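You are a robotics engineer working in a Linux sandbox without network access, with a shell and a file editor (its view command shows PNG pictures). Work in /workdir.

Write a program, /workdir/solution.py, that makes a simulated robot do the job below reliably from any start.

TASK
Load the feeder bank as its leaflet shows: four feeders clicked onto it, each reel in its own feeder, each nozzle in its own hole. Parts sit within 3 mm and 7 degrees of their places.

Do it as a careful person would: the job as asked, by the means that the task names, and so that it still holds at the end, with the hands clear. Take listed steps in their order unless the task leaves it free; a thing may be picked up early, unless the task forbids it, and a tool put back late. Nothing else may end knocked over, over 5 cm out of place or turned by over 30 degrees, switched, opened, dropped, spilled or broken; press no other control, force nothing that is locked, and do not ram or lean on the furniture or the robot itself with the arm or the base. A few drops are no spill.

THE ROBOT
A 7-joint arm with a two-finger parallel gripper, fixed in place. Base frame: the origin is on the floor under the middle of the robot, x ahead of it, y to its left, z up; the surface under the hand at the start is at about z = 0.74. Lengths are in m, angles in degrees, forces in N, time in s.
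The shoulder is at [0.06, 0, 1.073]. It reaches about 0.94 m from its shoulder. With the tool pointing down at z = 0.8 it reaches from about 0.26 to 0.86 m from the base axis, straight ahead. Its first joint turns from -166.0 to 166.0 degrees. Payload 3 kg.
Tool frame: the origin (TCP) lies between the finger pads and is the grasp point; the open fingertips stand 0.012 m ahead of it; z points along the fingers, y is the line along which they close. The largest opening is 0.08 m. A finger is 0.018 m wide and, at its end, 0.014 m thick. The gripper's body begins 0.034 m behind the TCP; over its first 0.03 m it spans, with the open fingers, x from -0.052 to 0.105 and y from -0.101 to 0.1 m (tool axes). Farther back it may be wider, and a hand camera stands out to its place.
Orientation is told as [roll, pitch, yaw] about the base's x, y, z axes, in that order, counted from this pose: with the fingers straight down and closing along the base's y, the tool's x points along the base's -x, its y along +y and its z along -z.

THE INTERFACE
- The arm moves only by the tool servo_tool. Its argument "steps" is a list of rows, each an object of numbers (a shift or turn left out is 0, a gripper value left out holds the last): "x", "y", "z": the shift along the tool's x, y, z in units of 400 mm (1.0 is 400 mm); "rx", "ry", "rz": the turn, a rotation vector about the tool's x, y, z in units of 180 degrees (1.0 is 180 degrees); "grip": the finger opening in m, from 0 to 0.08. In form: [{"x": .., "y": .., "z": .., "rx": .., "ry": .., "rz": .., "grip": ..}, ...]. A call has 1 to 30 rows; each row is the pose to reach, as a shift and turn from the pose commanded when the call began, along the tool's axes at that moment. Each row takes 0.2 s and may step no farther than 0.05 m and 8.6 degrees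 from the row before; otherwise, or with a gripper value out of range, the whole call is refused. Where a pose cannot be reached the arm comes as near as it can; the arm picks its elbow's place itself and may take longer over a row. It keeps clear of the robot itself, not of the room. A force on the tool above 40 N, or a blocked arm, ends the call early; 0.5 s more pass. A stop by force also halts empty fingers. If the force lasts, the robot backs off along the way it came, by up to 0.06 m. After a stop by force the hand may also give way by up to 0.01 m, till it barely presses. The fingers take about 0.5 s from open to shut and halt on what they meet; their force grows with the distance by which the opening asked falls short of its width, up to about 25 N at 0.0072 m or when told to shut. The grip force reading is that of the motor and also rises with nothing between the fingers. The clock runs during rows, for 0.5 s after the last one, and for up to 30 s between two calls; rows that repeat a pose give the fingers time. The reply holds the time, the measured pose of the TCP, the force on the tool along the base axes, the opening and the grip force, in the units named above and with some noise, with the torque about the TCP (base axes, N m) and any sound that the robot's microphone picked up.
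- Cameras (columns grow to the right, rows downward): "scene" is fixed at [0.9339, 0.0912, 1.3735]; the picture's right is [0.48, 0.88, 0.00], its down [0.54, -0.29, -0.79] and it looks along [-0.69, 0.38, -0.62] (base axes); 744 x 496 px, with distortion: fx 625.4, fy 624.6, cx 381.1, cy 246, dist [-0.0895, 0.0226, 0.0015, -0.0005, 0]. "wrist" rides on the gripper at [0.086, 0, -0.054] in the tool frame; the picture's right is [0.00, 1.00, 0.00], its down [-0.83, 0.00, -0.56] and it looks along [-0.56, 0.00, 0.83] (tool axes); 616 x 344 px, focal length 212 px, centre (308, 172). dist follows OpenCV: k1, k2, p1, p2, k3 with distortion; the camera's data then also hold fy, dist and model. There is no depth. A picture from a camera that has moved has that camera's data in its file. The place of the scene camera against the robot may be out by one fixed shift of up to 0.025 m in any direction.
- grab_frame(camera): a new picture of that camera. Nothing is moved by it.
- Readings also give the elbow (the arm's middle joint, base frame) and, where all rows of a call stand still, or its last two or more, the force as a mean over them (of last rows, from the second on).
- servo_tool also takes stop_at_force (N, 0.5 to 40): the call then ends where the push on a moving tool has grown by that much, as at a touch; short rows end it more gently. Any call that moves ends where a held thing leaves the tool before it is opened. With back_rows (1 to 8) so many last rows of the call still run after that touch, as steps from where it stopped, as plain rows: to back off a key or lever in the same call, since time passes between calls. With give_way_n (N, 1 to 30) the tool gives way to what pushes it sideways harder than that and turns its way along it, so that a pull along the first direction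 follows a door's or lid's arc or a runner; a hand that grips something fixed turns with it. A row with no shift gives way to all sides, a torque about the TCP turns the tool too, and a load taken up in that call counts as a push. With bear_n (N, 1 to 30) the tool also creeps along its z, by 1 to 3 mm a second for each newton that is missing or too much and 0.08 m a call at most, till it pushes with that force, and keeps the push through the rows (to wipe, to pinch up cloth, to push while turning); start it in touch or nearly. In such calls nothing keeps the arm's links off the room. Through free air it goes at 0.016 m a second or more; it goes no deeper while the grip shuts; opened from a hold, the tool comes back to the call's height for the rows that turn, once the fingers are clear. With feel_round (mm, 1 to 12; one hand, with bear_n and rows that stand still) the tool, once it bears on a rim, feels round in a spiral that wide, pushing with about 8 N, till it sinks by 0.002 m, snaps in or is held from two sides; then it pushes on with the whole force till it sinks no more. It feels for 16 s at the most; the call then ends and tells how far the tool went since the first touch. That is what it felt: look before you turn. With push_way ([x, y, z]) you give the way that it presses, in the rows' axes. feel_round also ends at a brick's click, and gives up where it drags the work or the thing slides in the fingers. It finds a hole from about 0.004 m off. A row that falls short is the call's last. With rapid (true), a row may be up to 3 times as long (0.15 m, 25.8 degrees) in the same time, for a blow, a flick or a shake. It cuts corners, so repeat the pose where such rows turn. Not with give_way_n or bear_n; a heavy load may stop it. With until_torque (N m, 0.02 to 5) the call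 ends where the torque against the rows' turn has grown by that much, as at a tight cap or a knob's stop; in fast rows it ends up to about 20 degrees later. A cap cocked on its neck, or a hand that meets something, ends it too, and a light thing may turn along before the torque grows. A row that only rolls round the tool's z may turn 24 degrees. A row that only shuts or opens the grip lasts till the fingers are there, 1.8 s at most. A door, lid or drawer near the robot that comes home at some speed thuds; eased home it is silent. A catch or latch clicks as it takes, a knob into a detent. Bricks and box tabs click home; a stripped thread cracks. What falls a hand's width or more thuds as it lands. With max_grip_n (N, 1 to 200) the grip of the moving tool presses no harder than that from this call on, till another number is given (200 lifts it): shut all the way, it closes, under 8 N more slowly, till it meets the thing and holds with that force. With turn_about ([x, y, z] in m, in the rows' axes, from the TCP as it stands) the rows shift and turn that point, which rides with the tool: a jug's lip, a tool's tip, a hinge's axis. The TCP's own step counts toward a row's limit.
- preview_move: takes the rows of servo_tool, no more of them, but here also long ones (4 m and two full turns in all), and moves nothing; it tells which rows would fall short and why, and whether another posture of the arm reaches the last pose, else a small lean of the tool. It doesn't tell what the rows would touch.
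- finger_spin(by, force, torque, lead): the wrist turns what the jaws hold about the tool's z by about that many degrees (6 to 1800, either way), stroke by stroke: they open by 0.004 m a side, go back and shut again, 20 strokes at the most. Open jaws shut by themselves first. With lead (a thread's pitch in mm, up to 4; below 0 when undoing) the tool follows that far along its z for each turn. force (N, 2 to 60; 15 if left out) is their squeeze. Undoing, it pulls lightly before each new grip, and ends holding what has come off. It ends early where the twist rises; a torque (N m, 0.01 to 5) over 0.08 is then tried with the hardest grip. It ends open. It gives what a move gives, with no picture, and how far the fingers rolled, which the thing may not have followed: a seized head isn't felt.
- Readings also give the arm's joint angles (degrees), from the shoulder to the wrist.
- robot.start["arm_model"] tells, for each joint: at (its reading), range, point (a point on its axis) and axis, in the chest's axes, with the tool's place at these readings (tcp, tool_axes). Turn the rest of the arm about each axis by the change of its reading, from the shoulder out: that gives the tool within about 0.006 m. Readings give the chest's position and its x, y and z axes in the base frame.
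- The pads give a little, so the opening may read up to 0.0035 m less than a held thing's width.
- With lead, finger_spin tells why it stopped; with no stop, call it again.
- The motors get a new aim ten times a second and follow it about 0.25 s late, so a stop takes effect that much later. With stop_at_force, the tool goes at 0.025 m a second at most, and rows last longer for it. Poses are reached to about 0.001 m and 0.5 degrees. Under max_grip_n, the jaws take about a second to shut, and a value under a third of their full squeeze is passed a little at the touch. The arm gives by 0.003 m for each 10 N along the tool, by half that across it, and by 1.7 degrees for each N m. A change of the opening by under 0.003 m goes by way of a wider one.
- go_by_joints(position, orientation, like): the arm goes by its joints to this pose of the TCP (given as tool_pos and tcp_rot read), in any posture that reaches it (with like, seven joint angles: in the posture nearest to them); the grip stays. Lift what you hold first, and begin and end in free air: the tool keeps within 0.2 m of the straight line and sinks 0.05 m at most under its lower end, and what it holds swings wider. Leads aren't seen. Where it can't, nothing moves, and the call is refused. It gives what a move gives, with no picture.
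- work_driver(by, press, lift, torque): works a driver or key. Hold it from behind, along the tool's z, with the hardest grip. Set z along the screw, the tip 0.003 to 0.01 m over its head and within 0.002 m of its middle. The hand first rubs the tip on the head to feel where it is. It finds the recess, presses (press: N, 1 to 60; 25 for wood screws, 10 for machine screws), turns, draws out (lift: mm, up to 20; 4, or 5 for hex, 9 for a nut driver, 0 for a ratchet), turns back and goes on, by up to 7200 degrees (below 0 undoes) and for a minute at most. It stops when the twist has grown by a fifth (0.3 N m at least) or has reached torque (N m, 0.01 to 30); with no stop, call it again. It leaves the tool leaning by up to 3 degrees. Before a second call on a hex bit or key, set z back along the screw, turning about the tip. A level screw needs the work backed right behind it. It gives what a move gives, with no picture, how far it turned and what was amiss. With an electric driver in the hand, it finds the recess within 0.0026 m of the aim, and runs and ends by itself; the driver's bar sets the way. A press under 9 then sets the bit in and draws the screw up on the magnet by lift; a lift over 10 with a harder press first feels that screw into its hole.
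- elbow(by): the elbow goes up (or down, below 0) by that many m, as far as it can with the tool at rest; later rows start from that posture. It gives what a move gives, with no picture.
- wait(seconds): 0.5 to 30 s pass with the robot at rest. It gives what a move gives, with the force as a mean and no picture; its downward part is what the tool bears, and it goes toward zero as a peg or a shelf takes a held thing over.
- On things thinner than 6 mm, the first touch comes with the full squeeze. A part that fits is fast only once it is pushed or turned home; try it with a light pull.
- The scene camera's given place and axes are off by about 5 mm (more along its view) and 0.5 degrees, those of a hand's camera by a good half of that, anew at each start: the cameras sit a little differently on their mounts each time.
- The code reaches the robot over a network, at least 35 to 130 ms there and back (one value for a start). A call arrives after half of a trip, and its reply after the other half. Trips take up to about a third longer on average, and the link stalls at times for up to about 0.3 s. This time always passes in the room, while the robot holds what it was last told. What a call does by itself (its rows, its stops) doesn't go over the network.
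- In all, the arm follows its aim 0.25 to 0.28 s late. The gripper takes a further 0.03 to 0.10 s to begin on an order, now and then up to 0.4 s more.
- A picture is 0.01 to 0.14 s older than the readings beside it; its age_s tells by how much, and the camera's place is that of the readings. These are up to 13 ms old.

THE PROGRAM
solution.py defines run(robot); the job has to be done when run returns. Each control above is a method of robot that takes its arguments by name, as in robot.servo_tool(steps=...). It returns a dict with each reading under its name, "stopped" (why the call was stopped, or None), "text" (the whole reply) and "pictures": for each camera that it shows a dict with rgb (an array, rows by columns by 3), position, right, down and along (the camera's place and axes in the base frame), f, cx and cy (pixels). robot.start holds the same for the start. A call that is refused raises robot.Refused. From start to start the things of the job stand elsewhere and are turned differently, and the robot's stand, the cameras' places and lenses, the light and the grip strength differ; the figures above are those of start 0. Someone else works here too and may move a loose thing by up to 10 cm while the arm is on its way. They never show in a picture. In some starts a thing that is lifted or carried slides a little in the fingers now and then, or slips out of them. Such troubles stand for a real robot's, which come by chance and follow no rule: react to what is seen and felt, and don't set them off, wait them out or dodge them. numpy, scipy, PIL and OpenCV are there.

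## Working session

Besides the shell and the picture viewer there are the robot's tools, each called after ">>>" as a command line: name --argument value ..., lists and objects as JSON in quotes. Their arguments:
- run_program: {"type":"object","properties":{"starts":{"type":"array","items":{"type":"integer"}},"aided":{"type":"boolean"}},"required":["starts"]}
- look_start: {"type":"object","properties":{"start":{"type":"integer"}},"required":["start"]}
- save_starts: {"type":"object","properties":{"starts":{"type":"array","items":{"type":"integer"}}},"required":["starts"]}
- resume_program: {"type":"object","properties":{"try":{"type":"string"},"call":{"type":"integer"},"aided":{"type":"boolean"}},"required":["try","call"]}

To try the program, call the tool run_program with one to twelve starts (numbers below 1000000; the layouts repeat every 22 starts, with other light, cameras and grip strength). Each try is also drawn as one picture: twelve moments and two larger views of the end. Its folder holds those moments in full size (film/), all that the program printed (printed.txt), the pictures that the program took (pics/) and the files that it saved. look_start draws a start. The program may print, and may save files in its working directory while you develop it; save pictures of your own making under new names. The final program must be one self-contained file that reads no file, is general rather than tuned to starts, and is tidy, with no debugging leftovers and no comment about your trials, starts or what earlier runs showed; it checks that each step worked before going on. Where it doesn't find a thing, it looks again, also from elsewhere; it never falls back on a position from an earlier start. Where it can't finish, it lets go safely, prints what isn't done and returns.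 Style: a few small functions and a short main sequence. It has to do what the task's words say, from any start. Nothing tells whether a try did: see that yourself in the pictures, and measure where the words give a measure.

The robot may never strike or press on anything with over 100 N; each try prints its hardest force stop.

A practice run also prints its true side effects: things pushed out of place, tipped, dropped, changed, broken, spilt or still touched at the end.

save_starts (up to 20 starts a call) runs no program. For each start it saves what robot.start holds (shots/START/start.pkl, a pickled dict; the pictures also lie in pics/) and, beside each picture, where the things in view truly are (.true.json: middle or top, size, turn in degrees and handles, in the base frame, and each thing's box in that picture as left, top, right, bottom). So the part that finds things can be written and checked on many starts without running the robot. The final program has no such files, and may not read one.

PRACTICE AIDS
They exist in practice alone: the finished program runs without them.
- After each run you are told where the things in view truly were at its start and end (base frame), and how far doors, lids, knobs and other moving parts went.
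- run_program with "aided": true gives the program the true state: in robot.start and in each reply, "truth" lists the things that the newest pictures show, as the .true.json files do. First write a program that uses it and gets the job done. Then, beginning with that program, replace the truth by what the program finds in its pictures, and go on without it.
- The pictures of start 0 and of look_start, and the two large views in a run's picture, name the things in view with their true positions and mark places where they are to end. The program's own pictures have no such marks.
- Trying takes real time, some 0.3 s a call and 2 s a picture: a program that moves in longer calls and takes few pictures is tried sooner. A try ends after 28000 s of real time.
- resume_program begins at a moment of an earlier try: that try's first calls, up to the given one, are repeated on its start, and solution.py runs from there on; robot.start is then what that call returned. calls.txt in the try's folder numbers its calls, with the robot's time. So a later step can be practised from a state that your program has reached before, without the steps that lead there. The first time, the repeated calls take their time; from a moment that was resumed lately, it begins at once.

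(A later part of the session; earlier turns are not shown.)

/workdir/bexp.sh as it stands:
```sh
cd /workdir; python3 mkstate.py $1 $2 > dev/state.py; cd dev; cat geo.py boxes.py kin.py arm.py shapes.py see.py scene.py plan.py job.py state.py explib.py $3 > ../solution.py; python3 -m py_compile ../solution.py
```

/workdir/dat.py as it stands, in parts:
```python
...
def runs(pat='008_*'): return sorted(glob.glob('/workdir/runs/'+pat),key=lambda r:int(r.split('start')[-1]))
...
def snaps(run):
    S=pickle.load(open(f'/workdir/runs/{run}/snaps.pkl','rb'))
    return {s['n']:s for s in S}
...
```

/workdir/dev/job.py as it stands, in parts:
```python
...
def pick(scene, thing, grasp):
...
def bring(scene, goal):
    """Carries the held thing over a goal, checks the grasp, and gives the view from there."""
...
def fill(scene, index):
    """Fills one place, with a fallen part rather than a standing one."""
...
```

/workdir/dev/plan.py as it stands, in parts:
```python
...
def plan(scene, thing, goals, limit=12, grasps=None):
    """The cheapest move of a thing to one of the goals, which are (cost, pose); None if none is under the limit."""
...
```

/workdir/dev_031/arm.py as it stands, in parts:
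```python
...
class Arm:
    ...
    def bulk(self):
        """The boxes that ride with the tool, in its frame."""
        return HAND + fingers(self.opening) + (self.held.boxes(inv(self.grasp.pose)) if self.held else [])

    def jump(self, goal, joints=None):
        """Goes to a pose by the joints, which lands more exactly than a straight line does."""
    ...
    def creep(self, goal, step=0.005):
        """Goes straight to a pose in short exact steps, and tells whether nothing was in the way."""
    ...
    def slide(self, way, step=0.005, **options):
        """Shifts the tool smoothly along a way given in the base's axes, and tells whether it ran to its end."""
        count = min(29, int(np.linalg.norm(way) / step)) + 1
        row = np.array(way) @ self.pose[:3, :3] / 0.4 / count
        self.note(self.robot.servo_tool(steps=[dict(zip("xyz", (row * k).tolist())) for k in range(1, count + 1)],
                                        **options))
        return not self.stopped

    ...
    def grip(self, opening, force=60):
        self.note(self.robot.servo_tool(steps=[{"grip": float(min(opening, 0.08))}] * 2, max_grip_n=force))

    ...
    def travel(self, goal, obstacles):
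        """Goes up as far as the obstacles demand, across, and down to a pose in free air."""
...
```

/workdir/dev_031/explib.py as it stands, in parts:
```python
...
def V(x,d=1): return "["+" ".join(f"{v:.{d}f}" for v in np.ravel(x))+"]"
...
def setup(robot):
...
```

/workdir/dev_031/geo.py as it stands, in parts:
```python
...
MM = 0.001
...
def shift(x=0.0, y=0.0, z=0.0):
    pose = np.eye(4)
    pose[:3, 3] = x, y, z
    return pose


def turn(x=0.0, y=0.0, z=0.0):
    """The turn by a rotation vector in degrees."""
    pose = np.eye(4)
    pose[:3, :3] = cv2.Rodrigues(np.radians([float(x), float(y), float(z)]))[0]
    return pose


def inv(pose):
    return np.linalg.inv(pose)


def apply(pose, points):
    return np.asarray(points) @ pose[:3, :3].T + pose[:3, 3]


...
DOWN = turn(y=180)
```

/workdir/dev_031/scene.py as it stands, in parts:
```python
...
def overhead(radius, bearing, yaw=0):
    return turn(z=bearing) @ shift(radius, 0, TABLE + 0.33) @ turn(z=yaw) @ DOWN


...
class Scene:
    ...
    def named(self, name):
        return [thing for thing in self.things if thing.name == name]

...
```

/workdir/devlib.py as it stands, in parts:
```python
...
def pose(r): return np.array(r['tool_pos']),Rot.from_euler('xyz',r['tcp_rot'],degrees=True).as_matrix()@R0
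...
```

>>> run_program --starts '[64,65,66,67,68,69,70,71,72,73]'

```text
start 64: the program ran to its end; ended at 638 s after 532 calls; force stops 0; side effects: none; picture: runs/036_start64/film.png
truly, at the start (base frame, m): feeder bank middle [0.316, 0.505, 0.751], turned 11.0 degrees; mini reel middle [0.524, 0.595, 0.793], turned -1.0 degrees; mini reel middle [0.456, 0.595, 0.793], turned -1.0 degrees; mini reel middle [0.558, 0.594, 0.793], turned -1.0 degrees; mini reel middle [0.49, 0.595, 0.793], turned -1.0 degrees; placer nozzle middle [0.469, 0.677, 0.756], turned 130.0 degrees; placer nozzle middle [0.605, 0.498, 0.756], turned -94.0 degrees; tape feeder middle [0.076, 0.525, 0.772], turned 5.0 degrees; tape feeder middle [0.109, 0.527, 0.772], turned 5.0 degrees; tape feeder middle [0.143, 0.53, 0.772], turned 5.0 degrees; tape feeder middle [0.12, 0.684, 0.749], turned -158.0 degrees; feeder stand middle [0.126, 0.529, 0.746], turned 5.0 degrees
truly, at the end (base frame, m): feeder bank middle [0.316, 0.505, 0.751], turned 11.0 degrees; mini reel middle [0.256, 0.527, 0.824], turned 11.0 degrees; mini reel middle [0.292, 0.534, 0.824], turned 11.0 degrees; mini reel middle [0.327, 0.541, 0.824], turned 11.0 degrees; mini reel middle [0.363, 0.548, 0.824], turned 11.0 degrees; placer nozzle middle [0.307, 0.423, 0.768], turned 142.0 degrees; placer nozzle middle [0.354, 0.431, 0.768], turned -175.0 degrees; tape feeder middle [0.366, 0.528, 0.781], turned 11.0 degrees; tape feeder middle [0.26, 0.507, 0.781], turned 11.0 degrees; tape feeder middle [0.331, 0.521, 0.781], turned 11.0 degrees; tape feeder middle [0.296, 0.514, 0.781], turned 11.0 degrees; reel stand middle [0.507, 0.564, 0.751], turned -1.0 degrees
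Looking again: the feeder is not where it should be.
The bank is loaded.

start 65: the program ran to its end; ended at 575 s after 513 calls; force stops 0; side effects: none; picture: runs/036_start65/film.png
truly, at the start (base frame, m): feeder bank middle [0.475, 0.483, 0.751], turned 0.0 degrees; mini reel middle [0.665, 0.498, 0.793], turned 0.0 degrees; mini reel middle [0.597, 0.498, 0.793], turned 0.0 degrees; mini reel middle [0.699, 0.498, 0.793], turned 0.0 degrees; mini reel middle [0.631, 0.498, 0.793], turned 0.0 degrees; placer nozzle middle [0.735, 0.411, 0.756], turned -15.0 degrees; placer nozzle middle [0.629, 0.365, 0.756], turned -101.0 degrees; tape feeder middle [0.366, 0.301, 0.749], turned 61.0 degrees; tape feeder middle [0.289, 0.49, 0.772], turned 2.0 degrees; tape feeder middle [0.323, 0.491, 0.772], turned 2.0 degrees; tape feeder middle [0.357, 0.492, 0.772], turned 2.0 degrees
truly, at the end (base frame, m): feeder bank middle [0.475, 0.482, 0.751], turned 0.0 degrees; mini reel middle [0.421, 0.515, 0.824], turned 0.0 degrees; mini reel middle [0.458, 0.515, 0.824], turned 0.0 degrees; mini reel middle [0.493, 0.519, 0.824], turned 0.0 degrees; mini reel middle [0.529, 0.516, 0.824], turned 0.0 degrees; placer nozzle middle [0.452, 0.404, 0.768], turned 78.0 degrees; placer nozzle middle [0.5, 0.404, 0.768], turned -101.0 degrees; tape feeder middle [0.457, 0.495, 0.781], turned 0.0 degrees; tape feeder middle [0.421, 0.495, 0.781], turned 0.0 degrees; tape feeder middle [0.493, 0.496, 0.781], turned 0.0 degrees; tape feeder middle [0.529, 0.496, 0.781], turned 0.0 degrees; reel stand middle [0.648, 0.467, 0.751], turned 0.0 degrees
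The bank is loaded.

start 66: the program ran to its end; ended at 563 s after 481 calls; force stops 0; side effects: none; picture: runs/036_start66/film.png
truly, at the start (base frame, m): feeder bank middle [0.365, 0.507, 0.751], turned 0.0 degrees; mini reel middle [0.594, 0.543, 0.793], turned 8.0 degrees; mini reel middle [0.527, 0.534, 0.793], turned 8.0 degrees; mini reel middle [0.628, 0.547, 0.793], turned 8.0 degrees; mini reel middle [0.561, 0.538, 0.793], turned 8.0 degrees; placer nozzle middle [0.603, 0.408, 0.756], turned 84.0 degrees; placer nozzle middle [0.326, 0.628, 0.756], turned 79.0 degrees; tape feeder middle [0.148, 0.395, 0.772], turned -1.0 degrees; tape feeder middle [0.182, 0.394, 0.772], turned -1.0 degrees; tape feeder middle [0.216, 0.394, 0.772], turned -1.0 degrees; tape feeder middle [0.25, 0.393, 0.772], turned -1.0 degrees; feeder stand middle [0.199, 0.394, 0.746], turned -1.0 degrees; feeder bank leaflet middle [0.365, 0.749, 0.873], turned 0.0 degrees
truly, at the end (base frame, m): feeder bank middle [0.365, 0.507, 0.751], turned 0.0 degrees; mini reel middle [0.311, 0.54, 0.824], turned 0.0 degrees; mini reel middle [0.347, 0.54, 0.824], turned 0.0 degrees; mini reel middle [0.383, 0.54, 0.824], turned 0.0 degrees; mini reel middle [0.419, 0.54, 0.824], turned 0.0 degrees; placer nozzle middle [0.341, 0.427, 0.768], turned 82.0 degrees; placer nozzle middle [0.389, 0.428, 0.768], turned 170.0 degrees; tape feeder middle [0.383, 0.52, 0.781], turned 0.0 degrees; tape feeder middle [0.347, 0.52, 0.781], turned 0.0 degrees; tape feeder middle [0.311, 0.52, 0.781], turned 0.0 degrees; tape feeder middle [0.419, 0.52, 0.781], turned 0.0 degrees; reel stand middle [0.582, 0.509, 0.751], turned 8.0 degrees
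The bank is loaded.

start 67: the program ran to its end; ended at 712 s after 615 calls; force stops 0; side effects: none; picture: runs/036_start67/film.png
truly, at the start (base frame, m): feeder bank middle [0.612, 0.143, 0.751], turned -42.0 degrees; mini reel middle [0.77, -0.011, 0.793], turned -39.0 degrees; mini reel middle [0.717, 0.031, 0.793], turned -39.0 degrees; mini reel middle [0.797, -0.033, 0.793], turned -39.0 degrees; mini reel middle [0.744, 0.01, 0.793], turned -39.0 degrees; placer nozzle middle [0.859, 0.04, 0.756], turned -168.0 degrees; placer nozzle middle [0.578, -0.054, 0.756], turned 102.0 degrees; tape feeder middle [0.429, 0.314, 0.772], turned -45.0 degrees; tape feeder middle [0.363, 0.16, 0.749], turned -143.0 degrees; tape feeder middle [0.477, 0.266, 0.772], turned -45.0 degrees; tape feeder middle [0.502, 0.03, 0.749], turned -117.0 degrees; feeder stand middle [0.465, 0.278, 0.746], turned -45.0 degrees; feeder bank leaflet middle [0.752, 0.307, 0.873], turned -45.0 degrees
truly, at the end (base frame, m): feeder bank middle [0.612, 0.143, 0.751], turned -42.0 degrees; mini reel middle [0.595, 0.204, 0.824], turned -43.0 degrees; mini reel middle [0.621, 0.18, 0.824], turned -42.0 degrees; mini reel middle [0.648, 0.155, 0.824], turned -42.0 degrees; mini reel middle [0.675, 0.131, 0.824], turned -42.0 degrees; placer nozzle middle [0.541, 0.101, 0.768], turned 167.0 degrees; placer nozzle middle [0.577, 0.068, 0.768], turned -165.0 degrees; tape feeder middle [0.661, 0.116, 0.781], turned -42.0 degrees; tape feeder middle [0.634, 0.14, 0.781], turned -42.0 degrees; tape feeder middle [0.581, 0.189, 0.781], turned -42.0 degrees; tape feeder middle [0.607, 0.165, 0.781], turned -42.0 degrees; reel stand middle [0.738, -0.025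, 0.751], turned -39.0 degrees; feeder bank leaflet middle [0.752, 0.307, 0.873], turned -45.0 degrees
Looking again: the views of the bank do not agree.
The bank is loaded.

start 68: the program ran to its end; ended at 891 s after 732 calls; force stops 0; side effects: none; picture: runs/036_start68/film.png
truly, at the start (base frame, m): feeder bank middle [0.38, 0.504, 0.751], turned 178.0 degrees; mini reel middle [0.572, 0.466, 0.793], turned -2.0 degrees; mini reel middle [0.504, 0.469, 0.793], turned -2.0 degrees; mini reel middle [0.606, 0.465, 0.793], turned -2.0 degrees; mini reel middle [0.538, 0.468, 0.793], turned -2.0 degrees; placer nozzle middle [0.271, 0.481, 0.756], turned 18.0 degrees; placer nozzle middle [0.68, 0.559, 0.756], turned -74.0 degrees; tape feeder middle [0.124, 0.544, 0.772], turned -5.0 degrees; tape feeder middle [0.208, 0.341, 0.749], turned -64.0 degrees; tape feeder middle [0.192, 0.538, 0.772], turned -5.0 degrees; tape feeder middle [0.225, 0.535, 0.772], turned -5.0 degrees; feeder stand middle [0.175, 0.539, 0.746], turned -5.0 degrees; feeder bank leaflet middle [0.365, 0.749, 0.873], turned 0.0 degrees; reel stand middle [0.554, 0.436, 0.751], turned -2.0 degrees
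truly, at the end (base frame, m): feeder bank middle [0.38, 0.504, 0.751], turned 178.0 degrees; mini reel middle [0.432, 0.466, 0.824], turned -2.0 degrees; mini reel middle [0.397, 0.467, 0.824], turned -2.0 degrees; mini reel middle [0.361, 0.468, 0.824], turned -2.0 degrees; mini reel middle [0.325, 0.469, 0.824], turned -2.0 degrees; placer nozzle middle [0.406, 0.582, 0.768], turned -12.0 degrees; placer nozzle middle [0.358, 0.584, 0.768], turned 129.0 degrees; tape feeder middle [0.362, 0.492, 0.781], turned 178.0 degrees; tape feeder middle [0.398, 0.491, 0.781], turned 178.0 degrees; tape feeder middle [0.434, 0.49, 0.781], turned 178.0 degrees; tape feeder middle [0.326, 0.493, 0.781], turned 178.0 degrees; reel stand middle [0.553, 0.436, 0.751], turned -2.0 degrees; thumb nut middle [0.934, 0.505, 0.83], turned 0.0 degrees; finger guard middle [0.97, 0.505, 0.818], turned 0.0 degrees
Looking again: the orange nozzle is not between the fingers.
The bank is loaded.

start 69: the program ran to its end; ended at 525 s after 471 calls; force stops 0; side effects: none; picture: runs/036_start69/film.png
truly, at the start (base frame, m): feeder bank middle [0.627, 0.027, 0.751], turned -44.0 degrees; mini reel middle [0.787, -0.083, 0.793], turned -45.0 degrees; mini reel middle [0.739, -0.035, 0.793], turned -45.0 degrees; mini reel middle [0.811, -0.107, 0.793], turned -45.0 degrees; mini reel middle [0.763, -0.059, 0.793], turned -45.0 degrees; placer nozzle middle [0.64, -0.166, 0.756], turned 99.0 degrees; placer nozzle middle [0.794, 0.023, 0.756], turned 112.0 degrees; tape feeder middle [0.406, 0.173, 0.772], turned -50.0 degrees; tape feeder middle [0.428, 0.147, 0.772], turned -50.0 degrees; tape feeder middle [0.45, 0.121, 0.772], turned -50.0 degrees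; tape feeder middle [0.472, 0.095, 0.772], turned -50.0 degrees
truly, at the end (base frame, m): feeder bank middle [0.626, 0.028, 0.751], turned -44.0 degrees; mini reel middle [0.611, 0.089, 0.824], turned -44.0 degrees; mini reel middle [0.637, 0.064, 0.824], turned -44.0 degrees; mini reel middle [0.662, 0.039, 0.824], turned -44.0 degrees; mini reel middle [0.688, 0.014, 0.824], turned -44.0 degrees; placer nozzle middle [0.554, -0.012, 0.768], turned 100.0 degrees; placer nozzle middle [0.588, -0.046, 0.768], turned 129.0 degrees; tape feeder middle [0.674, 0.0, 0.781], turned -44.0 degrees; tape feeder middle [0.596, 0.075, 0.781], turned -44.0 degrees; tape feeder middle [0.622, 0.05, 0.781], turned -44.0 degrees; tape feeder middle [0.648, 0.025, 0.781], turned -44.0 degrees; reel stand middle [0.753, -0.093, 0.751], turned -45.0 degrees
The bank is loaded.

start 70: the program ran to its end; ended at 583 s after 493 calls; force stops 0; side effects: none; picture: runs/036_start70/film.png
truly, at the start (base frame, m): feeder bank middle [0.403, 0.452, 0.751], turned 127.0 degrees; mini reel middle [0.61, 0.377, 0.793], turned -45.0 degrees; mini reel middle [0.562, 0.425, 0.793], turned -45.0 degrees; mini reel middle [0.634, 0.353, 0.793], turned -45.0 degrees; mini reel middle [0.586, 0.401, 0.793], turned -45.0 degrees; placer nozzle middle [0.559, 0.227, 0.756], turned -5.0 degrees; placer nozzle middle [0.692, 0.367, 0.756], turned 140.0 degrees; tape feeder middle [0.278, 0.675, 0.772], turned -43.0 degrees; tape feeder middle [0.303, 0.652, 0.772], turned -43.0 degrees; tape feeder middle [0.327, 0.628, 0.772], turned -43.0 degrees; tape feeder middle [0.352, 0.605, 0.772], turned -43.0 degrees; thumb nut middle [0.841, 0.086, 0.83], turned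 -45.0 degrees; finger guard middle [0.866, 0.06, 0.818], turned -45.0 degrees
truly, at the end (base frame, m): feeder bank middle [0.404, 0.451, 0.751], turned 127.0 degrees; mini reel middle [0.407, 0.387, 0.824], turned -53.0 degrees; mini reel middle [0.385, 0.415, 0.824], turned -53.0 degrees; mini reel middle [0.363, 0.444, 0.824], turned -53.0 degrees; mini reel middle [0.342, 0.473, 0.824], turned -53.0 degrees; placer nozzle middle [0.482, 0.48, 0.768], turned -177.0 degrees; placer nozzle middle [0.452, 0.518, 0.768], turned -123.0 degrees; tape feeder middle [0.426, 0.4, 0.781], turned 127.0 degrees; tape feeder middle [0.361, 0.486, 0.781], turned 127.0 degrees; tape feeder middle [0.382, 0.458, 0.781], turned 127.0 degrees; tape feeder middle [0.404, 0.429, 0.781], turned 127.0 degrees; reel stand middle [0.576, 0.367, 0.751], turned -45.0 degrees; feeder bank leaflet middle [0.621, 0.623, 0.873], turned -43.0 degrees; thumb nut middle [0.841, 0.086, 0.83], turned -45.0 degrees
The bank is loaded.

start 71: the program ran to its end; ended at 733 s after 610 calls; force stops 0; side effects: none; picture: runs/036_start71/film.png
truly, at the start (base frame, m): feeder bank middle [0.461, 0.489, 0.751], turned -2.0 degrees; mini reel middle [0.666, 0.471, 0.793], turned -4.0 degrees; mini reel middle [0.598, 0.475, 0.793], turned -4.0 degrees; mini reel middle [0.7, 0.468, 0.793], turned -4.0 degrees; mini reel middle [0.632, 0.473, 0.793], turned -4.0 degrees; placer nozzle middle [0.556, 0.305, 0.756], turned -151.0 degrees; placer nozzle middle [0.766, 0.497, 0.756], turned 139.0 degrees; tape feeder middle [0.194, 0.306, 0.749], turned -56.0 degrees; tape feeder middle [0.265, 0.476, 0.772], turned 0.0 degrees; tape feeder middle [0.299, 0.476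, 0.772], turned 0.0 degrees; tape feeder middle [0.333, 0.477, 0.772], turned 0.0 degrees
truly, at the end (base frame, m): feeder bank middle [0.46, 0.489, 0.751], turned -1.0 degrees; mini reel middle [0.407, 0.524, 0.824], turned -1.0 degrees; mini reel middle [0.444, 0.523, 0.824], turned -2.0 degrees; mini reel middle [0.479, 0.522, 0.824], turned -1.0 degrees; mini reel middle [0.515, 0.521, 0.824], turned -1.0 degrees; placer nozzle middle [0.435, 0.411, 0.768], turned -107.0 degrees; placer nozzle middle [0.483, 0.409, 0.768], turned -133.0 degrees; tape feeder middle [0.442, 0.503, 0.781], turned -2.0 degrees; tape feeder middle [0.478, 0.502, 0.781], turned -1.0 degrees; tape feeder middle [0.406, 0.504, 0.781], turned -1.0 degrees; tape feeder middle [0.514, 0.501, 0.781], turned -1.0 degrees; reel stand middle [0.647, 0.44, 0.751], turned -4.0 degrees
Looking again: the fingers have not closed on the feeder.
The bank is loaded.

start 72: the program ran to its end; ended at 680 s after 572 calls; force stops 0; side effects: none; picture: runs/036_start72/film.png
truly, at the start (base frame, m): feeder bank middle [0.366, 0.469, 0.751], turned 8.0 degrees; mini reel middle [0.568, 0.563, 0.793], turned -4.0 degrees; mini reel middle [0.5, 0.567, 0.793], turned -4.0 degrees; mini reel middle [0.602, 0.561, 0.793], turned -4.0 degrees; mini reel middle [0.534, 0.565, 0.793], turned -4.0 degrees; placer nozzle middle [0.348, 0.624, 0.756], turned -71.0 degrees; placer nozzle middle [0.481, 0.408, 0.756], turned 177.0 degrees; tape feeder middle [0.111, 0.539, 0.772], turned 2.0 degrees; tape feeder middle [0.145, 0.54, 0.772], turned 2.0 degrees; tape feeder middle [0.179, 0.541, 0.772], turned 2.0 degrees; tape feeder middle [0.213, 0.542, 0.772], turned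 2.0 degrees
truly, at the end (base frame, m): feeder bank middle [0.365, 0.468, 0.751], turned 9.0 degrees; mini reel middle [0.307, 0.493, 0.824], turned 8.0 degrees; mini reel middle [0.343, 0.499, 0.824], turned 8.0 degrees; mini reel middle [0.378, 0.504, 0.824], turned 8.0 degrees; mini reel middle [0.413, 0.509, 0.824], turned 8.0 degrees; placer nozzle middle [0.354, 0.387, 0.768], turned -15.0 degrees; placer nozzle middle [0.401, 0.394, 0.768], turned 141.0 degrees; tape feeder middle [0.31, 0.473, 0.781], turned 8.0 degrees; tape feeder middle [0.417, 0.489, 0.781], turned 9.0 degrees; tape feeder middle [0.381, 0.484, 0.781], turned 9.0 degrees; tape feeder middle [0.345, 0.479, 0.781], turned 8.0 degrees; reel stand middle [0.549, 0.533, 0.751], turned -4.0 degrees
Looking again: the feeder is not between the fingers.
Looking again: no feeder can be taken to its place.
The bank is loaded.

start 73: the program ran to its end; ended at 547 s after 494 calls; force stops 0; side effects: none; picture: runs/036_start73/film.png
truly, at the start (base frame, m): feeder bank middle [0.384, 0.494, 0.751], turned -38.0 degrees; mini reel middle [0.5, 0.292, 0.793], turned -51.0 degrees; mini reel middle [0.458, 0.345, 0.793], turned -51.0 degrees; mini reel middle [0.521, 0.265, 0.793], turned -51.0 degrees; mini reel middle [0.479, 0.318, 0.793], turned -51.0 degrees; placer nozzle middle [0.227, 0.463, 0.756], turned -125.0 degrees; placer nozzle middle [0.636, 0.358, 0.756], turned 59.0 degrees; tape feeder middle [0.24, 0.676, 0.772], turned -49.0 degrees; tape feeder middle [0.084, 0.57, 0.749], turned 165.0 degrees; tape feeder middle [0.285, 0.625, 0.772], turned -49.0 degrees; tape feeder middle [0.307, 0.599, 0.772], turned -49.0 degrees; reel stand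 middle [0.465, 0.285, 0.751], turned -51.0 degrees; feeder bank leaflet middle [0.54, 0.66, 0.873], turned -45.0 degrees
truly, at the end (base frame, m): feeder bank middle [0.384, 0.493, 0.751], turned -38.0 degrees; mini reel middle [0.362, 0.553, 0.824], turned -38.0 degrees; mini reel middle [0.39, 0.531, 0.824], turned -38.0 degrees; mini reel middle [0.419, 0.508, 0.824], turned -38.0 degrees; mini reel middle [0.447, 0.486, 0.824], turned -38.0 degrees; placer nozzle middle [0.317, 0.446, 0.768], turned 136.0 degrees; placer nozzle middle [0.355, 0.416, 0.768], turned 65.0 degrees; tape feeder middle [0.406, 0.492, 0.781], turned -38.0 degrees; tape feeder middle [0.378, 0.515, 0.781], turned -38.0 degrees; tape feeder middle [0.35, 0.537, 0.781], turned -38.0 degrees; tape feeder middle [0.435, 0.47, 0.781], turned -38.0 degrees; feeder bank leaflet middle [0.54, 0.66, 0.873], turned -45.0 degrees; reel stand middle [0.465, 0.285, 0.751], turned -51.0 degrees; thumb nut middle [0.77, 0.086, 0.83], turned -45.0 degrees
The bank is loaded.
```

```bash
cd /workdir; cp solution.py sol_036.py; cat t24.py; ls runs/036_start65 runs/036_start65/film; ls start0 start0/pics
```

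```text
from dat import *
for r in runs('019_*')+runs('024_*')+runs('025_*'):
    f=sorted(glob.glob(r+'/world*'))[-1]; w=wload(r.split('/')[-1],int(f[-8:-4])); bank=[t for t in w['things'] if t.name=='bank'][0]
    out=[]
    for n,P in PLACES:
        d=[(inv(bank.pose@P)@t.pose)[:3,3]*1000 for t in w['things'] if t.name==n]
        d=min(d,key=np.linalg.norm) if d else [99]*3
        out.append('%.1f,%.1f'%tuple(d[:2]) if np.linalg.norm(d)<10 else '-')
    print(r[-2:],*out)
runs/036_start65:
calls.txt
film
film.png
pics
printed.txt
solution.py

runs/036_start65/film:
00_0s.png
01_26s.png
02_54s.png
03_107s.png
04_134s.png
05_169s.png
06_198s.png
07_248s.png
08_307s.png
09_379s.png
10_467s.png
11_575s.png
start0:
pics

start0/pics:
000_scene.json
000_scene.png
000_wrist.json
000_wrist.png
```

View /workdir/runs/036_start65/film.png

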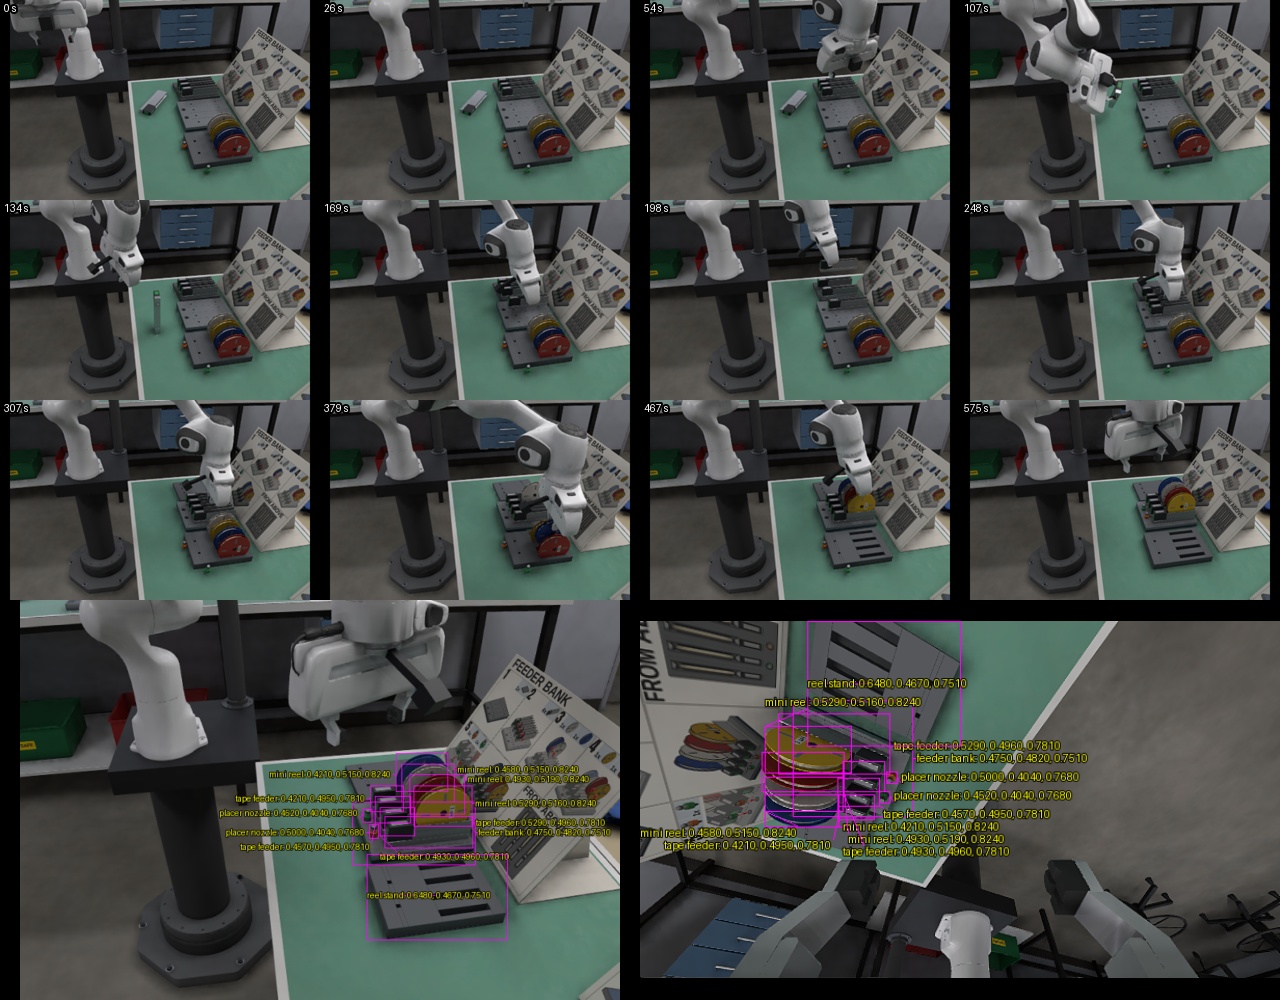

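```bash
cd /workdir; cat dat.py; cat > t26.py <<'E'
from dat import *
allr=[]
for r in runs('019_*')+runs('024_*')+runs('025_*')+runs('031_*'):
    try: S=snaps(r.split('/')[-1])
    except Exception as e: print(r,e); continue
    for s in S[::-1]:
        T=s['truth']; b=[t for t in T if t['name']=='feeder bank']; R=[t for t in T if t['name']=='mini reel']; F=[t for t in T if t['name']=='tape feeder']
        if b and len(R)==4 and len(F)==4: break
    else: continue
    F=sorted(F,key=lambda t:t['centre'][0]); 
    B=shift(*b[0]['centre'])@turn(z=b[0]['yaw'])
    f=np.array(sorted(apply(inv(B),[t['centre'] for t in F]).tolist()))*1000; q=np.array(sorted(apply(inv(B),[t['centre'] for t in R]).tolist()))*1000
    print(r[-11:],np.round(f[:,1],1),np.round(q[:,1]-f[:,1]+13,1),np.round(q[:,0]-f[:,0],1),np.round(q[:,2],1))
    if q[:,2].min()>70: allr+=list(q[:,1]-f[:,1]+13)
print(np.percentile(allr,[0,5,25,50,75,95,100]))
E
python3 t26.py
```

```text
import pickle,glob,time,sys,numpy as np
for f in 'geo boxes kin arm shapes see scene plan job'.split(): exec(compile(open(f'/workdir/dev/{f}.py').read(),f,'exec'))
np.set_printoptions(precision=2,suppress=True,linewidth=200)
def runs(pat='008_*'): return sorted(glob.glob('/workdir/runs/'+pat),key=lambda r:int(r.split('start')[-1]))
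def data(r): return pickle.load(open(r+'/data.pkl','rb'))
def TP(t,top=False): return shift(t['centre'][0],t['centre'][1],t['foot_top_z'][1] if top else t['centre'][2])@turn(z=t['yaw'])
def named(d,n): return [t for t in d['truth'] if t['name']==n]
def tool_of(r):
    T=shift(*r['tool_pos']); T[:3,:3]=Rotation.from_euler('xyz',r['tcp_rot'],degrees=True).as_matrix(); return T@DOWN
def mount0(start):
    p=start['pictures']['wrist']; C=shift(*p['position']); C[:3,:3]=np.transpose([p[a] for a in('right','down','along')]); return inv(tool_of(start))@C
def views(d):
    mat=mat_colour(d['views'][1][1]['rgb']); V={}
    for n,p,r in d['views']:
        V[n]=View(p,tool_of(r),r['gripper_width'],mount0(d['start']),mat); V[n].rgb=p['rgb']
    return V
def draw(view,things,s=2,others=(),reach=1.5):
    im=cv2.resize((255*(view.rgb[...,::-1]/255.)**.8).astype('u1'),None,fx=s,fy=s,interpolation=cv2.INTER_CUBIC)
    im[cv2.resize(np.isnan(view.images['light']).astype('u1'),None,fx=s,fy=s,interpolation=0)>0]//=2
    for t in things:
        r=edges(t,view,[b for o in list(things)+list(others) if o is not t for b in o.boxes()],reach*MM)
        for p,row in zip(view.project(r[:,:3]),r):
            ok=abs(row[6])<max(row[8],MM) and row[7]>.4
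            cv2.circle(im,tuple((((p+.5)*s-.5)*16).astype(int).tolist()),14,(255,0,255) if ok else (0,255,255),-1,cv2.LINE_AA,4)
    return im
def show(ims,out,cols=2):
    ims=list(ims)
    while len(ims)%cols: ims.append(ims[0]*0)
    cv2.imwrite(out,np.vstack([np.hstack(ims[k:k+cols]) for k in range(0,len(ims),cols)]))
def calib(d,V):
    S=[v for n,v in V.items() if n[:2] in('s0','s1') or n[0]=='c']
    t=Thing('bank',TP(named(d,'feeder bank')[0],1))
    fit(t,S,[],FLAT,10,(5,5,8,.5,.5,.5)); fit(t,S,[],FLAT,3,(5,5,8,.5,.5,.5))
    M=inv(S[0].hand)@S[0].pose
    for v in V.values(): v.pose=v.hand@M
    return t
def truths(d):
    out=[]
    R=named(d,'mini reel'); R=sorted(R,key=lambda t:(inv(TP(R[0]))@TP(t))[0,3])
    for t,n in zip(R,('white','yellow','blue','red')): out.append((n+' reel',TP(t)))
    for t in named(d,'placer nozzle'): out.append(('nozzle',TP(t)@shift(z=-.016)))
    for t in named(d,'tape feeder'): out.append(('feeder',TP(t)@shift(y=.001,z=-.019) if t['tilt']<20 else TP(t)))
    for n in('feeder stand','reel stand'): out+=[(n,TP(t,1)) for t in named(d,n)]
    for t in d['truth']:
        if 'leaflet' in t['name']: out.append(('leaflet',shift(*t['centre'][:2],.74)@turn(z=t['yaw'])@shift(y=-.0965)))
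    return out
def err(T,t):
    c=[P for n,P in T if n in t.name and (n!='feeder' or t.name=='feeder')]
    if not c: return np.zeros(4)+999
    P=min(c,key=lambda P:np.linalg.norm((P-t.pose)[:3,3])); E=inv(P)@t.pose
    return np.r_[E[:3,3]*1000,(heading(E[:3,1])-90+90)%180-90]
def world(d,V):
    S=[v for n,v in V.items() if n[:2] in('s0','s1') or n[0]=='c']; bank=calib(d,V); T=truths(d); things=[bank]
    for n,P in T:
        if n=='nozzle':
            c=[Thing(k+' nozzle',P) for k in('green','orange')]; things.append(max(c,key=lambda t:fit(t,S,[])))
        elif n=='feeder' and P[2,2]>.9 and abs(P[2,3]-.753)>.0004 and P[2,3]<.7526:
            c=[Thing(n,shift(*P[:2,3],.74)@turn(z=heading(P[:3,0])+y+e)@SHAPES[n].rests[k]@shift(z=-.019)) for y in(0,180) for k,e in((1,-7),(2,7),(1,7),(2,-7))]
            things.append(max(c,key=lambda t:fit(t,S,[],(20,20,2,5,5,15))))
        else: things.append(Thing(n,P))
    return things
def rest_of(things,t): return [b for x in things if x is not t for b in x.boxes()]
def snaps(run):
    S=pickle.load(open(f'/workdir/runs/{run}/snaps.pkl','rb'))
    return {s['n']:s for s in S}
def sview(s,mount=None):
    rgb=cv2.imdecode(s['jpg'],1); v=View(dict(s['pic'],rgb=rgb),s['hand'],s['opening'],s['mount'] if mount is None else mount,s['mat']); v.rgb=rgb
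    return v
def sthings(s): return [Thing(*t) for t in s['things']]
def wload(run,n): 
    w=pickle.load(open(f'/workdir/runs/{run}/world{n:04d}.pkl','rb')); w['things']=[Thing(*t) for t in w['things']]; return wTraceback (most recent call last):
  File "/workdir/t26.py", line 6, in <module>
    for s in S[::-1]:
             ~^^^^^^
KeyError: slice(None, None, -1)
```

```bash
cd /workdir; sed -i 's/for s in S\[::-1\]/for s in list(S.values())[::-1]/' t26.py; python3 t26.py
```

```text
019_start44 [13. 13. 13. 13.] [34. 34. 34. 34.] [0. 0. 0. 0.] [73. 73. 73. 73.]
019_start45 [   4.6 -154.6    1.1   13.7] [ -4.6 157.1   3.2  -7.7] [403.4 384.3 403.1 272.9] [42. 42. 42. 42.]
019_start46 [ 12.4 -25.6 -27.4 -35. ] [31.7 69.8 70.9 78.7] [-208.8 -349.2 -348.2 -382.5] [42. 42. 42. 42.]
019_start47 [13.7 13.7 12.4 12.5] [32.8 32.8 33.5 34.2] [0.3 0.3 1.1 0.4] [73. 73. 73. 73.]
019_start48 [12.3 12.4 12.6 12.7] [36.6 36.6 36.6 36.4] [ 0.3  0.3  0.3 -1.1] [73. 73. 73. 73.]
019_start49 [13.1 13.4 13.6 13.9] [33. 33. 33. 33.] [-0.7 -0.7 -0.7 -0.7] [73. 73. 73. 73.]
019_start50 [12.6 13.  12.3 11.6] [33.2 33.2 33.2 35.2] [0.2 0.2 0.2 0.5] [73. 73. 73. 73.]
019_start51 [13.7 13.6 13.4 13.3] [33.  33.  33.  33.8] [-0.4 -0.4 -0.4 -1. ] [73. 73. 73. 73.]
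024_start44 [14. 14. 13. 13.] [33. 33. 34. 34.] [0. 0. 0. 0.] [73. 73. 73. 73.]
025_start44 [14. 13. 13. 13.] [33. 37. 34. 34.] [ 0. -1.  0.  0.] [73. 73. 73. 73.]
031_start52 [12.2 12.3 12.9 13. ] [33.  33.6 33.1 -5.6] [ 0.3  1.1 36.1 81.5] [73. 73. 73. 12.]
031_start53 [13.2 12.6 13.5 12.9] [32.8 33.5 32.8 32.8] [-0.7  0.  -0.7 -0.7] [73. 73. 73. 73.]
031_start54 [12.3 12.8 12.3 12.8] [33.1 33.1 33.  33.1] [ 0.6  0.6 -0.4  0.6] [73. 73. 73. 73.]
031_start55 [13. 13. 13. 13.] [33. 33. 33. 33.] [-1. -1.  0.  0.] [73. 73. 73. 73.]
031_start56 [12.8 12.9 13.  13.2] [33. 34. 33. 33.] [0.  0.1 0.  1. ] [73. 73. 73. 73.]
031_start57 [13.6 13.  12.5 13.1] [36.5 36.5 36.7 36.5] [-0.1 -0.1 -1.1 -0.1] [73. 73. 73. 73.]
031_start58 [12.7 12.9 13.1 13.3] [33.2 33.2 33.2 33.2] [-0.4 -0.4 -0.4 -0.4] [73. 73. 73. 73.]
031_start59 [12.9 12.6 12.6 13.2] [33.  33.2 33.8 33. ] [-0.7  0.7 -0.1 -0.7] [73. 73. 73. 73.]
031_start60 [13. 13. 13. 13.] [33. 33. 33. 33.] [0. 0. 0. 0.] [73. 73. 73. 73.]
031_start61 [12.8 13.6 13.6 13.4] [33.2 32.4 33.2 33.4] [-0.9  0.3 -0.9  0.1] [73. 73. 73. 73.]
031_start62 [13.2 13.4 12.8 12.9] [33.6 33.5 33.5 33.6] [-1.4  1.4  0.  -1.4] [73. 73. 73. 73.]
031_start63 [13.  13.  13.1 14.6] [33.5 33.5 34.2 32.8] [-0.3 -0.3  0.4  0.3] [73. 73. 73. 73.]
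[32.41 32.83 33.   33.22 34.   36.6  37.  ]
```

```bash
cd /workdir; cat t25.py; ls runs/019_start44/; python3 t25.py $(ls runs/019_start44/world* | head -1); cat dev/d1.py dev/exp10.py
```

```text
from dat import *
def top(f):
    w=pickle.load(open(f,'rb')); im=cv2.cvtColor((np.clip(w['mat'],0,1)*150).astype('u1'),cv2.COLOR_GRAY2BGR)
    for n,P in w['things']:
        for b in Thing(n,P).boxes():
            p=(apply(b,block(*[(-1000,1000)]*3))-w['corner'])[:,[1,0]]/Map.CELL
            cv2.polylines(im,[cv2.convexHull(p.astype('i4'))],True,(0,200,255),1)
    for x in np.arange(0,1,.1):
        for y in np.arange(-1,1,.1): cv2.circle(im,tuple(((np.array([y,x])-w['corner'][[1,0]])/Map.CELL).astype(int).tolist()),1,(255,0,255) if round(x*10)%5 or round(y*10)%5 else (0,0,255),-1 if round(x*10)%5 or round(y*10)%5 else 4)
    return cv2.resize(im,None,fx=1.6,fy=1.6)
if __name__=='__main__': cv2.imwrite('v/a.png',top(sys.argv[1]))
calls.txt
film
film.png
log.txt
pics
printed.txt
snaps.pkl
solution.py
world0055.pkl
world0507.pkl
def drops(rng): return {('reel',1):0.3, ('reel',5):0.15}
def run(robot):
    spy,arm,sc,L,T=setup(robot)
    t = sc.named('white reel')[0]
    m = plan(sc, t, [(0, shift(0.36, 0.345, 0.791))])
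    pick(sc, t, m.grasp); bring(sc, m.goal)
    G=shift(.33,.345,.745)@turn(y=25)@shift(z=.05)@m.grasp.pose; G=G if G[:3,1]@arm.pose[:3,1]>0 else G@turn(z=180); arm.jump(shift(z=.03)@G); arm.jump(G); arm.held = None; arm.grip(0.08); arm.slide([0, 0, 0.12])
    def where():
        spy.grab_frame(camera='wrist'); x=[x for x in spy.truth if x['name']=='mini reel' and x['tilt']>60]
        print('    truth',x and (x[0]['centre'],x[0]['tilt']),file=_log,flush=True); return x and x[0]['centre']
    for trial,(push,dz,forces) in enumerate([(4,0,(2,4,8,15,60)),(4,0,(8,60)),(4,0.004,(2,4,8,15,60))]):
        arm.travel(overhead(.5,45),sc.bulk(t)); c=where()
        yaw=0 if c[0]<.37 else 180
        t.pose=shift(*c[:2],.74)@turn(z=yaw+180)@t.shape.rests[1]
        arm.grip(.08); arm.travel(t.pose@CHORD.pose@shift(z=-BACK),sc.bulk()); t.pose=sc.confirm(t,sc.snap()); hand=shift(z=dz)@t.pose@CHORD.pose
        enter(arm,hand@shift(.008),hand[:3,2]*.03); arm.creep(hand); spy.ref=hand; L('at'); where()
        arm.slide(arm.pose[:3,0]*-push*MM,0.0005); L('in'); where()
        for f in forces:
            arm.grip(0,f); L(f'grip{f}'); where()
            if arm.opening<0.06: break
            arm.note(spy.wait(seconds=2)); L('wait')
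        else:
            arm.slide([0,0,.03]); L('lift'); where(); arm.note(spy.wait(seconds=5)); L('wait'); where(); arm.slide([0,0,-.03])
        arm.grip(.08); arm.slide([0,0,.08])
```

View /workdir/v/a.png

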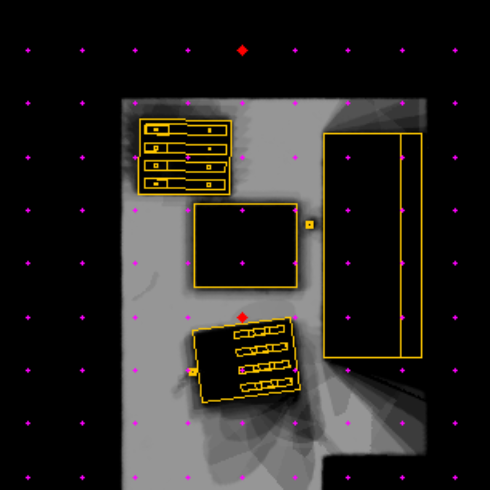

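```bash
cd /workdir; cat > dev/exp12.py <<'E'
def run(robot):
    spy,arm,sc,L,T=setup(robot)
    t = sc.named('white reel')[0]
    m = plan(sc, t, [(0, shift(0.36, 0.345, 0.791))])
    pick(sc, t, m.grasp); bring(sc, m.goal)
    G=shift(.35,.345,.745)@turn(y=25)@shift(z=.05)@m.grasp.pose; G=G if G[:3,1]@arm.pose[:3,1]>0 else G@turn(z=180); arm.jump(shift(z=.03)@G); arm.jump(G); arm.held = None; arm.grip(0.08); arm.slide([0, 0, 0.12])
    def where(tag=''):
        spy.grab_frame(camera='wrist'); x=[x for x in spy.truth if x['name']=='mini reel' and x['centre'][1]<.47]
        print('    truth',tag,x and (x[0]['centre'],x[0]['tilt'],x[0]['foot_top_z']),'F',V(arm.force),file=_log,flush=True); return x and np.array(x[0]['centre'])
    def hand(F,x,z,tilt,w):
        H=F@shift(x,0,z)@turn(y=tilt-90)@shift(w/2,0,.012)@turn(z=90)@DOWN
        return H if H[1,0]<0 else H@turn(z=180)
    for trial,(tilt,h,slope,w) in enumerate([(68,.0062,30,.05),(68,.0062,55,.05),(80,.0035,30,.07)]):
        arm.travel(overhead(.5,45),sc.bulk(t)); c=where('start'); arm.grip(w)
        for k in range(2):
            F=shift(*c[:2],.74)@turn(z=0 if c[0]<.41 else 180)@shift(-.05)
            arm.travel(hand(F,-.008,.03,tilt,w),sc.bulk(t)); c=where('over')
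        spy.ref=F
        assert arm.creep(hand(F,-.008,h,tilt,w)); L('down')
        for x in (-2,0,2,4):
            arm.jump(hand(F,x*MM,h,tilt,w)); where(f'x{x}')
        for z in (2,4,7,10,14,18,22,26,30):
            arm.jump(hand(F,(4+z/np.tan(np.radians(slope)))*MM,h+z*MM,tilt,w)); c=where(f'z{z}')
            if z>6 and c[2]<.7465: break
        arm.slide([0,0,.05],.002); L('up')
E
sh bexp.sh 019_start44 268 exp12.py
```

```text
(no output)
```

>>> resume_program --try "019_start44" --call 286 --aided true

```text
start 44: the program crashed; ended at 426 s after 42 calls; force stops 0; side effects: wj feeder holder is still touched; picture: runs/037_start44/film.png
truly, at the start (base frame, m): feeder bank middle [0.365, 0.507, 0.751], turned 0.0 degrees; mini reel middle [0.594, 0.543, 0.793], turned 8.0 degrees; mini reel middle [0.527, 0.534, 0.793], turned 8.0 degrees; mini reel middle [0.628, 0.547, 0.793], turned 8.0 degrees; mini reel middle [0.561, 0.538, 0.793], turned 8.0 degrees; placer nozzle middle [0.603, 0.408, 0.756], turned 84.0 degrees; placer nozzle middle [0.326, 0.628, 0.756], turned 79.0 degrees; tape feeder middle [0.148, 0.395, 0.772], turned -1.0 degrees; tape feeder middle [0.182, 0.394, 0.772], turned -1.0 degrees; tape feeder middle [0.216, 0.394, 0.772], turned -1.0 degrees; tape feeder middle [0.25, 0.393, 0.772], turned -1.0 degrees; feeder stand middle [0.199, 0.394, 0.746], turned -1.0 degrees
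truly, at the end (base frame, m): feeder bank middle [0.365, 0.506, 0.751], turned 0.0 degrees; mini reel middle [0.594, 0.543, 0.793], turned 8.0 degrees; mini reel middle [0.332, 0.316, 0.746], turned 31.0 degrees; mini reel middle [0.628, 0.547, 0.793], turned 8.0 degrees; mini reel middle [0.561, 0.538, 0.793], turned 8.0 degrees; placer nozzle middle [0.603, 0.408, 0.756], turned 84.0 degrees; placer nozzle middle [0.475, 0.347, 0.756], turned -71.0 degrees; tape feeder middle [0.419, 0.519, 0.781], turned 0.0 degrees; tape feeder middle [0.383, 0.519, 0.781], turned 0.0 degrees; tape feeder middle [0.311, 0.52, 0.781], turned 0.0 degrees; tape feeder middle [0.347, 0.519, 0.781], turned 0.0 degrees; feeder stand middle [0.199, 0.394, 0.746], turned -1.0 degrees; reel stand middle [0.582, 0.509, 0.751], turned 8.0 degrees; feeder bank leaflet middle [0.365, 0.749, 0.873], turned 0.0 degrees
Traceback (most recent call last):
  File "solution.py", line 1111, in run
    assert arm.creep(hand(F,-.008,h,tilt,w)); L('down')
           ~~~~~~~~~^^^^^^^^^^^^^^^^^^^^^^^^
AssertionError
```

```bash
cd /workdir; cat > dev/exp12.py <<'E'
def run(robot):
    spy,arm,sc,L,T=setup(robot)
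    fill(sc,8)
    t = sc.named('white reel')[0]
    m = plan(sc, t, [(0, shift(0.46, 0.345, 0.791))])
    pick(sc, t, m.grasp); bring(sc, m.goal)
    G=shift(.45,.345,.745)@turn(y=25)@shift(z=.05)@m.grasp.pose; G=G if G[:3,1]@arm.pose[:3,1]>0 else G@turn(z=180); arm.jump(shift(z=.03)@G); arm.jump(G); arm.held = None; arm.grip(0.08); arm.slide([0, 0, 0.12])
    def where(tag=''):
        spy.grab_frame(camera='wrist'); x=[x for x in spy.truth if x['name']=='mini reel' and x['centre'][1]<.47]
        print('    truth',tag,x and (x[0]['centre'],x[0]['tilt'],x[0]['foot_top_z']),'F',V(arm.force),file=_log,flush=True); return x and np.array(x[0]['centre'])
    def hand(F,x,z,tilt,w):
        H=F@shift(x,0,z)@turn(y=tilt-90)@shift(w/2,0,.012)@turn(z=90)@DOWN
        return H if H[1,0]<0 else H@turn(z=180)
    for trial,(tilt,h,slope,w) in enumerate([(68,.0062,30,.05),(68,.0062,55,.05),(80,.0035,30,.07)]):
        arm.travel(overhead(.5,40),sc.bulk(t)); c=where('start'); arm.grip(w)
        for k in range(2):
            F=shift(*c[:2],.74)@turn(z=0 if c[0]<.45 else 180)@shift(-.05)
            arm.travel(hand(F,-.008,.03,tilt,w),sc.bulk(t)); c=where('over')
        spy.ref=F
        assert arm.creep(hand(F,-.008,h,tilt,w)); L('down')
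        for x in (-2,0,2,4):
            arm.jump(hand(F,x*MM,h,tilt,w)); where(f'x{x}')
        for z in (2,4,7,10,14,18,22,26,30):
            arm.jump(hand(F,(4+z/np.tan(np.radians(slope)))*MM,h+z*MM,tilt,w)); c=where(f'z{z}')
            if z>6 and c[2]<.7465: break
        arm.slide([0,0,.05],.002); L('up')
E
sh bexp.sh 019_start44 268 exp12.py
```

```text
(no output)
```

>>> resume_program --try "019_start44" --call 286 --aided true

```text
start 44: the program ran to its end; ended at 530 s after 162 calls; force stops 0; side effects: none; picture: runs/038_start44/film.png
truly, at the start (base frame, m): feeder bank middle [0.365, 0.507, 0.751], turned 0.0 degrees; mini reel middle [0.594, 0.543, 0.793], turned 8.0 degrees; mini reel middle [0.527, 0.534, 0.793], turned 8.0 degrees; mini reel middle [0.628, 0.547, 0.793], turned 8.0 degrees; mini reel middle [0.561, 0.538, 0.793], turned 8.0 degrees; placer nozzle middle [0.603, 0.408, 0.756], turned 84.0 degrees; placer nozzle middle [0.326, 0.628, 0.756], turned 79.0 degrees; tape feeder middle [0.148, 0.395, 0.772], turned -1.0 degrees; tape feeder middle [0.182, 0.394, 0.772], turned -1.0 degrees; tape feeder middle [0.216, 0.394, 0.772], turned -1.0 degrees; tape feeder middle [0.25, 0.393, 0.772], turned -1.0 degrees; feeder stand middle [0.199, 0.394, 0.746], turned -1.0 degrees
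truly, at the end (base frame, m): feeder bank middle [0.365, 0.506, 0.751], turned 0.0 degrees; mini reel middle [0.594, 0.543, 0.793], turned 8.0 degrees; mini reel middle [0.424, 0.349, 0.746], turned 180.0 degrees; mini reel middle [0.628, 0.547, 0.793], turned 8.0 degrees; mini reel middle [0.561, 0.538, 0.793], turned 8.0 degrees; placer nozzle middle [0.341, 0.428, 0.768], turned 99.0 degrees; placer nozzle middle [0.514, 0.356, 0.748], turned -90.0 degrees; tape feeder middle [0.419, 0.519, 0.781], turned 0.0 degrees; tape feeder middle [0.383, 0.519, 0.781], turned 0.0 degrees; tape feeder middle [0.311, 0.52, 0.781], turned 0.0 degrees; tape feeder middle [0.347, 0.519, 0.781], turned 0.0 degrees; feeder stand middle [0.199, 0.394, 0.746], turned -1.0 degrees; reel stand middle [0.582, 0.509, 0.751], turned 8.0 degrees; feeder bank leaflet middle [0.365, 0.749, 0.873], turned 0.0 degrees
```

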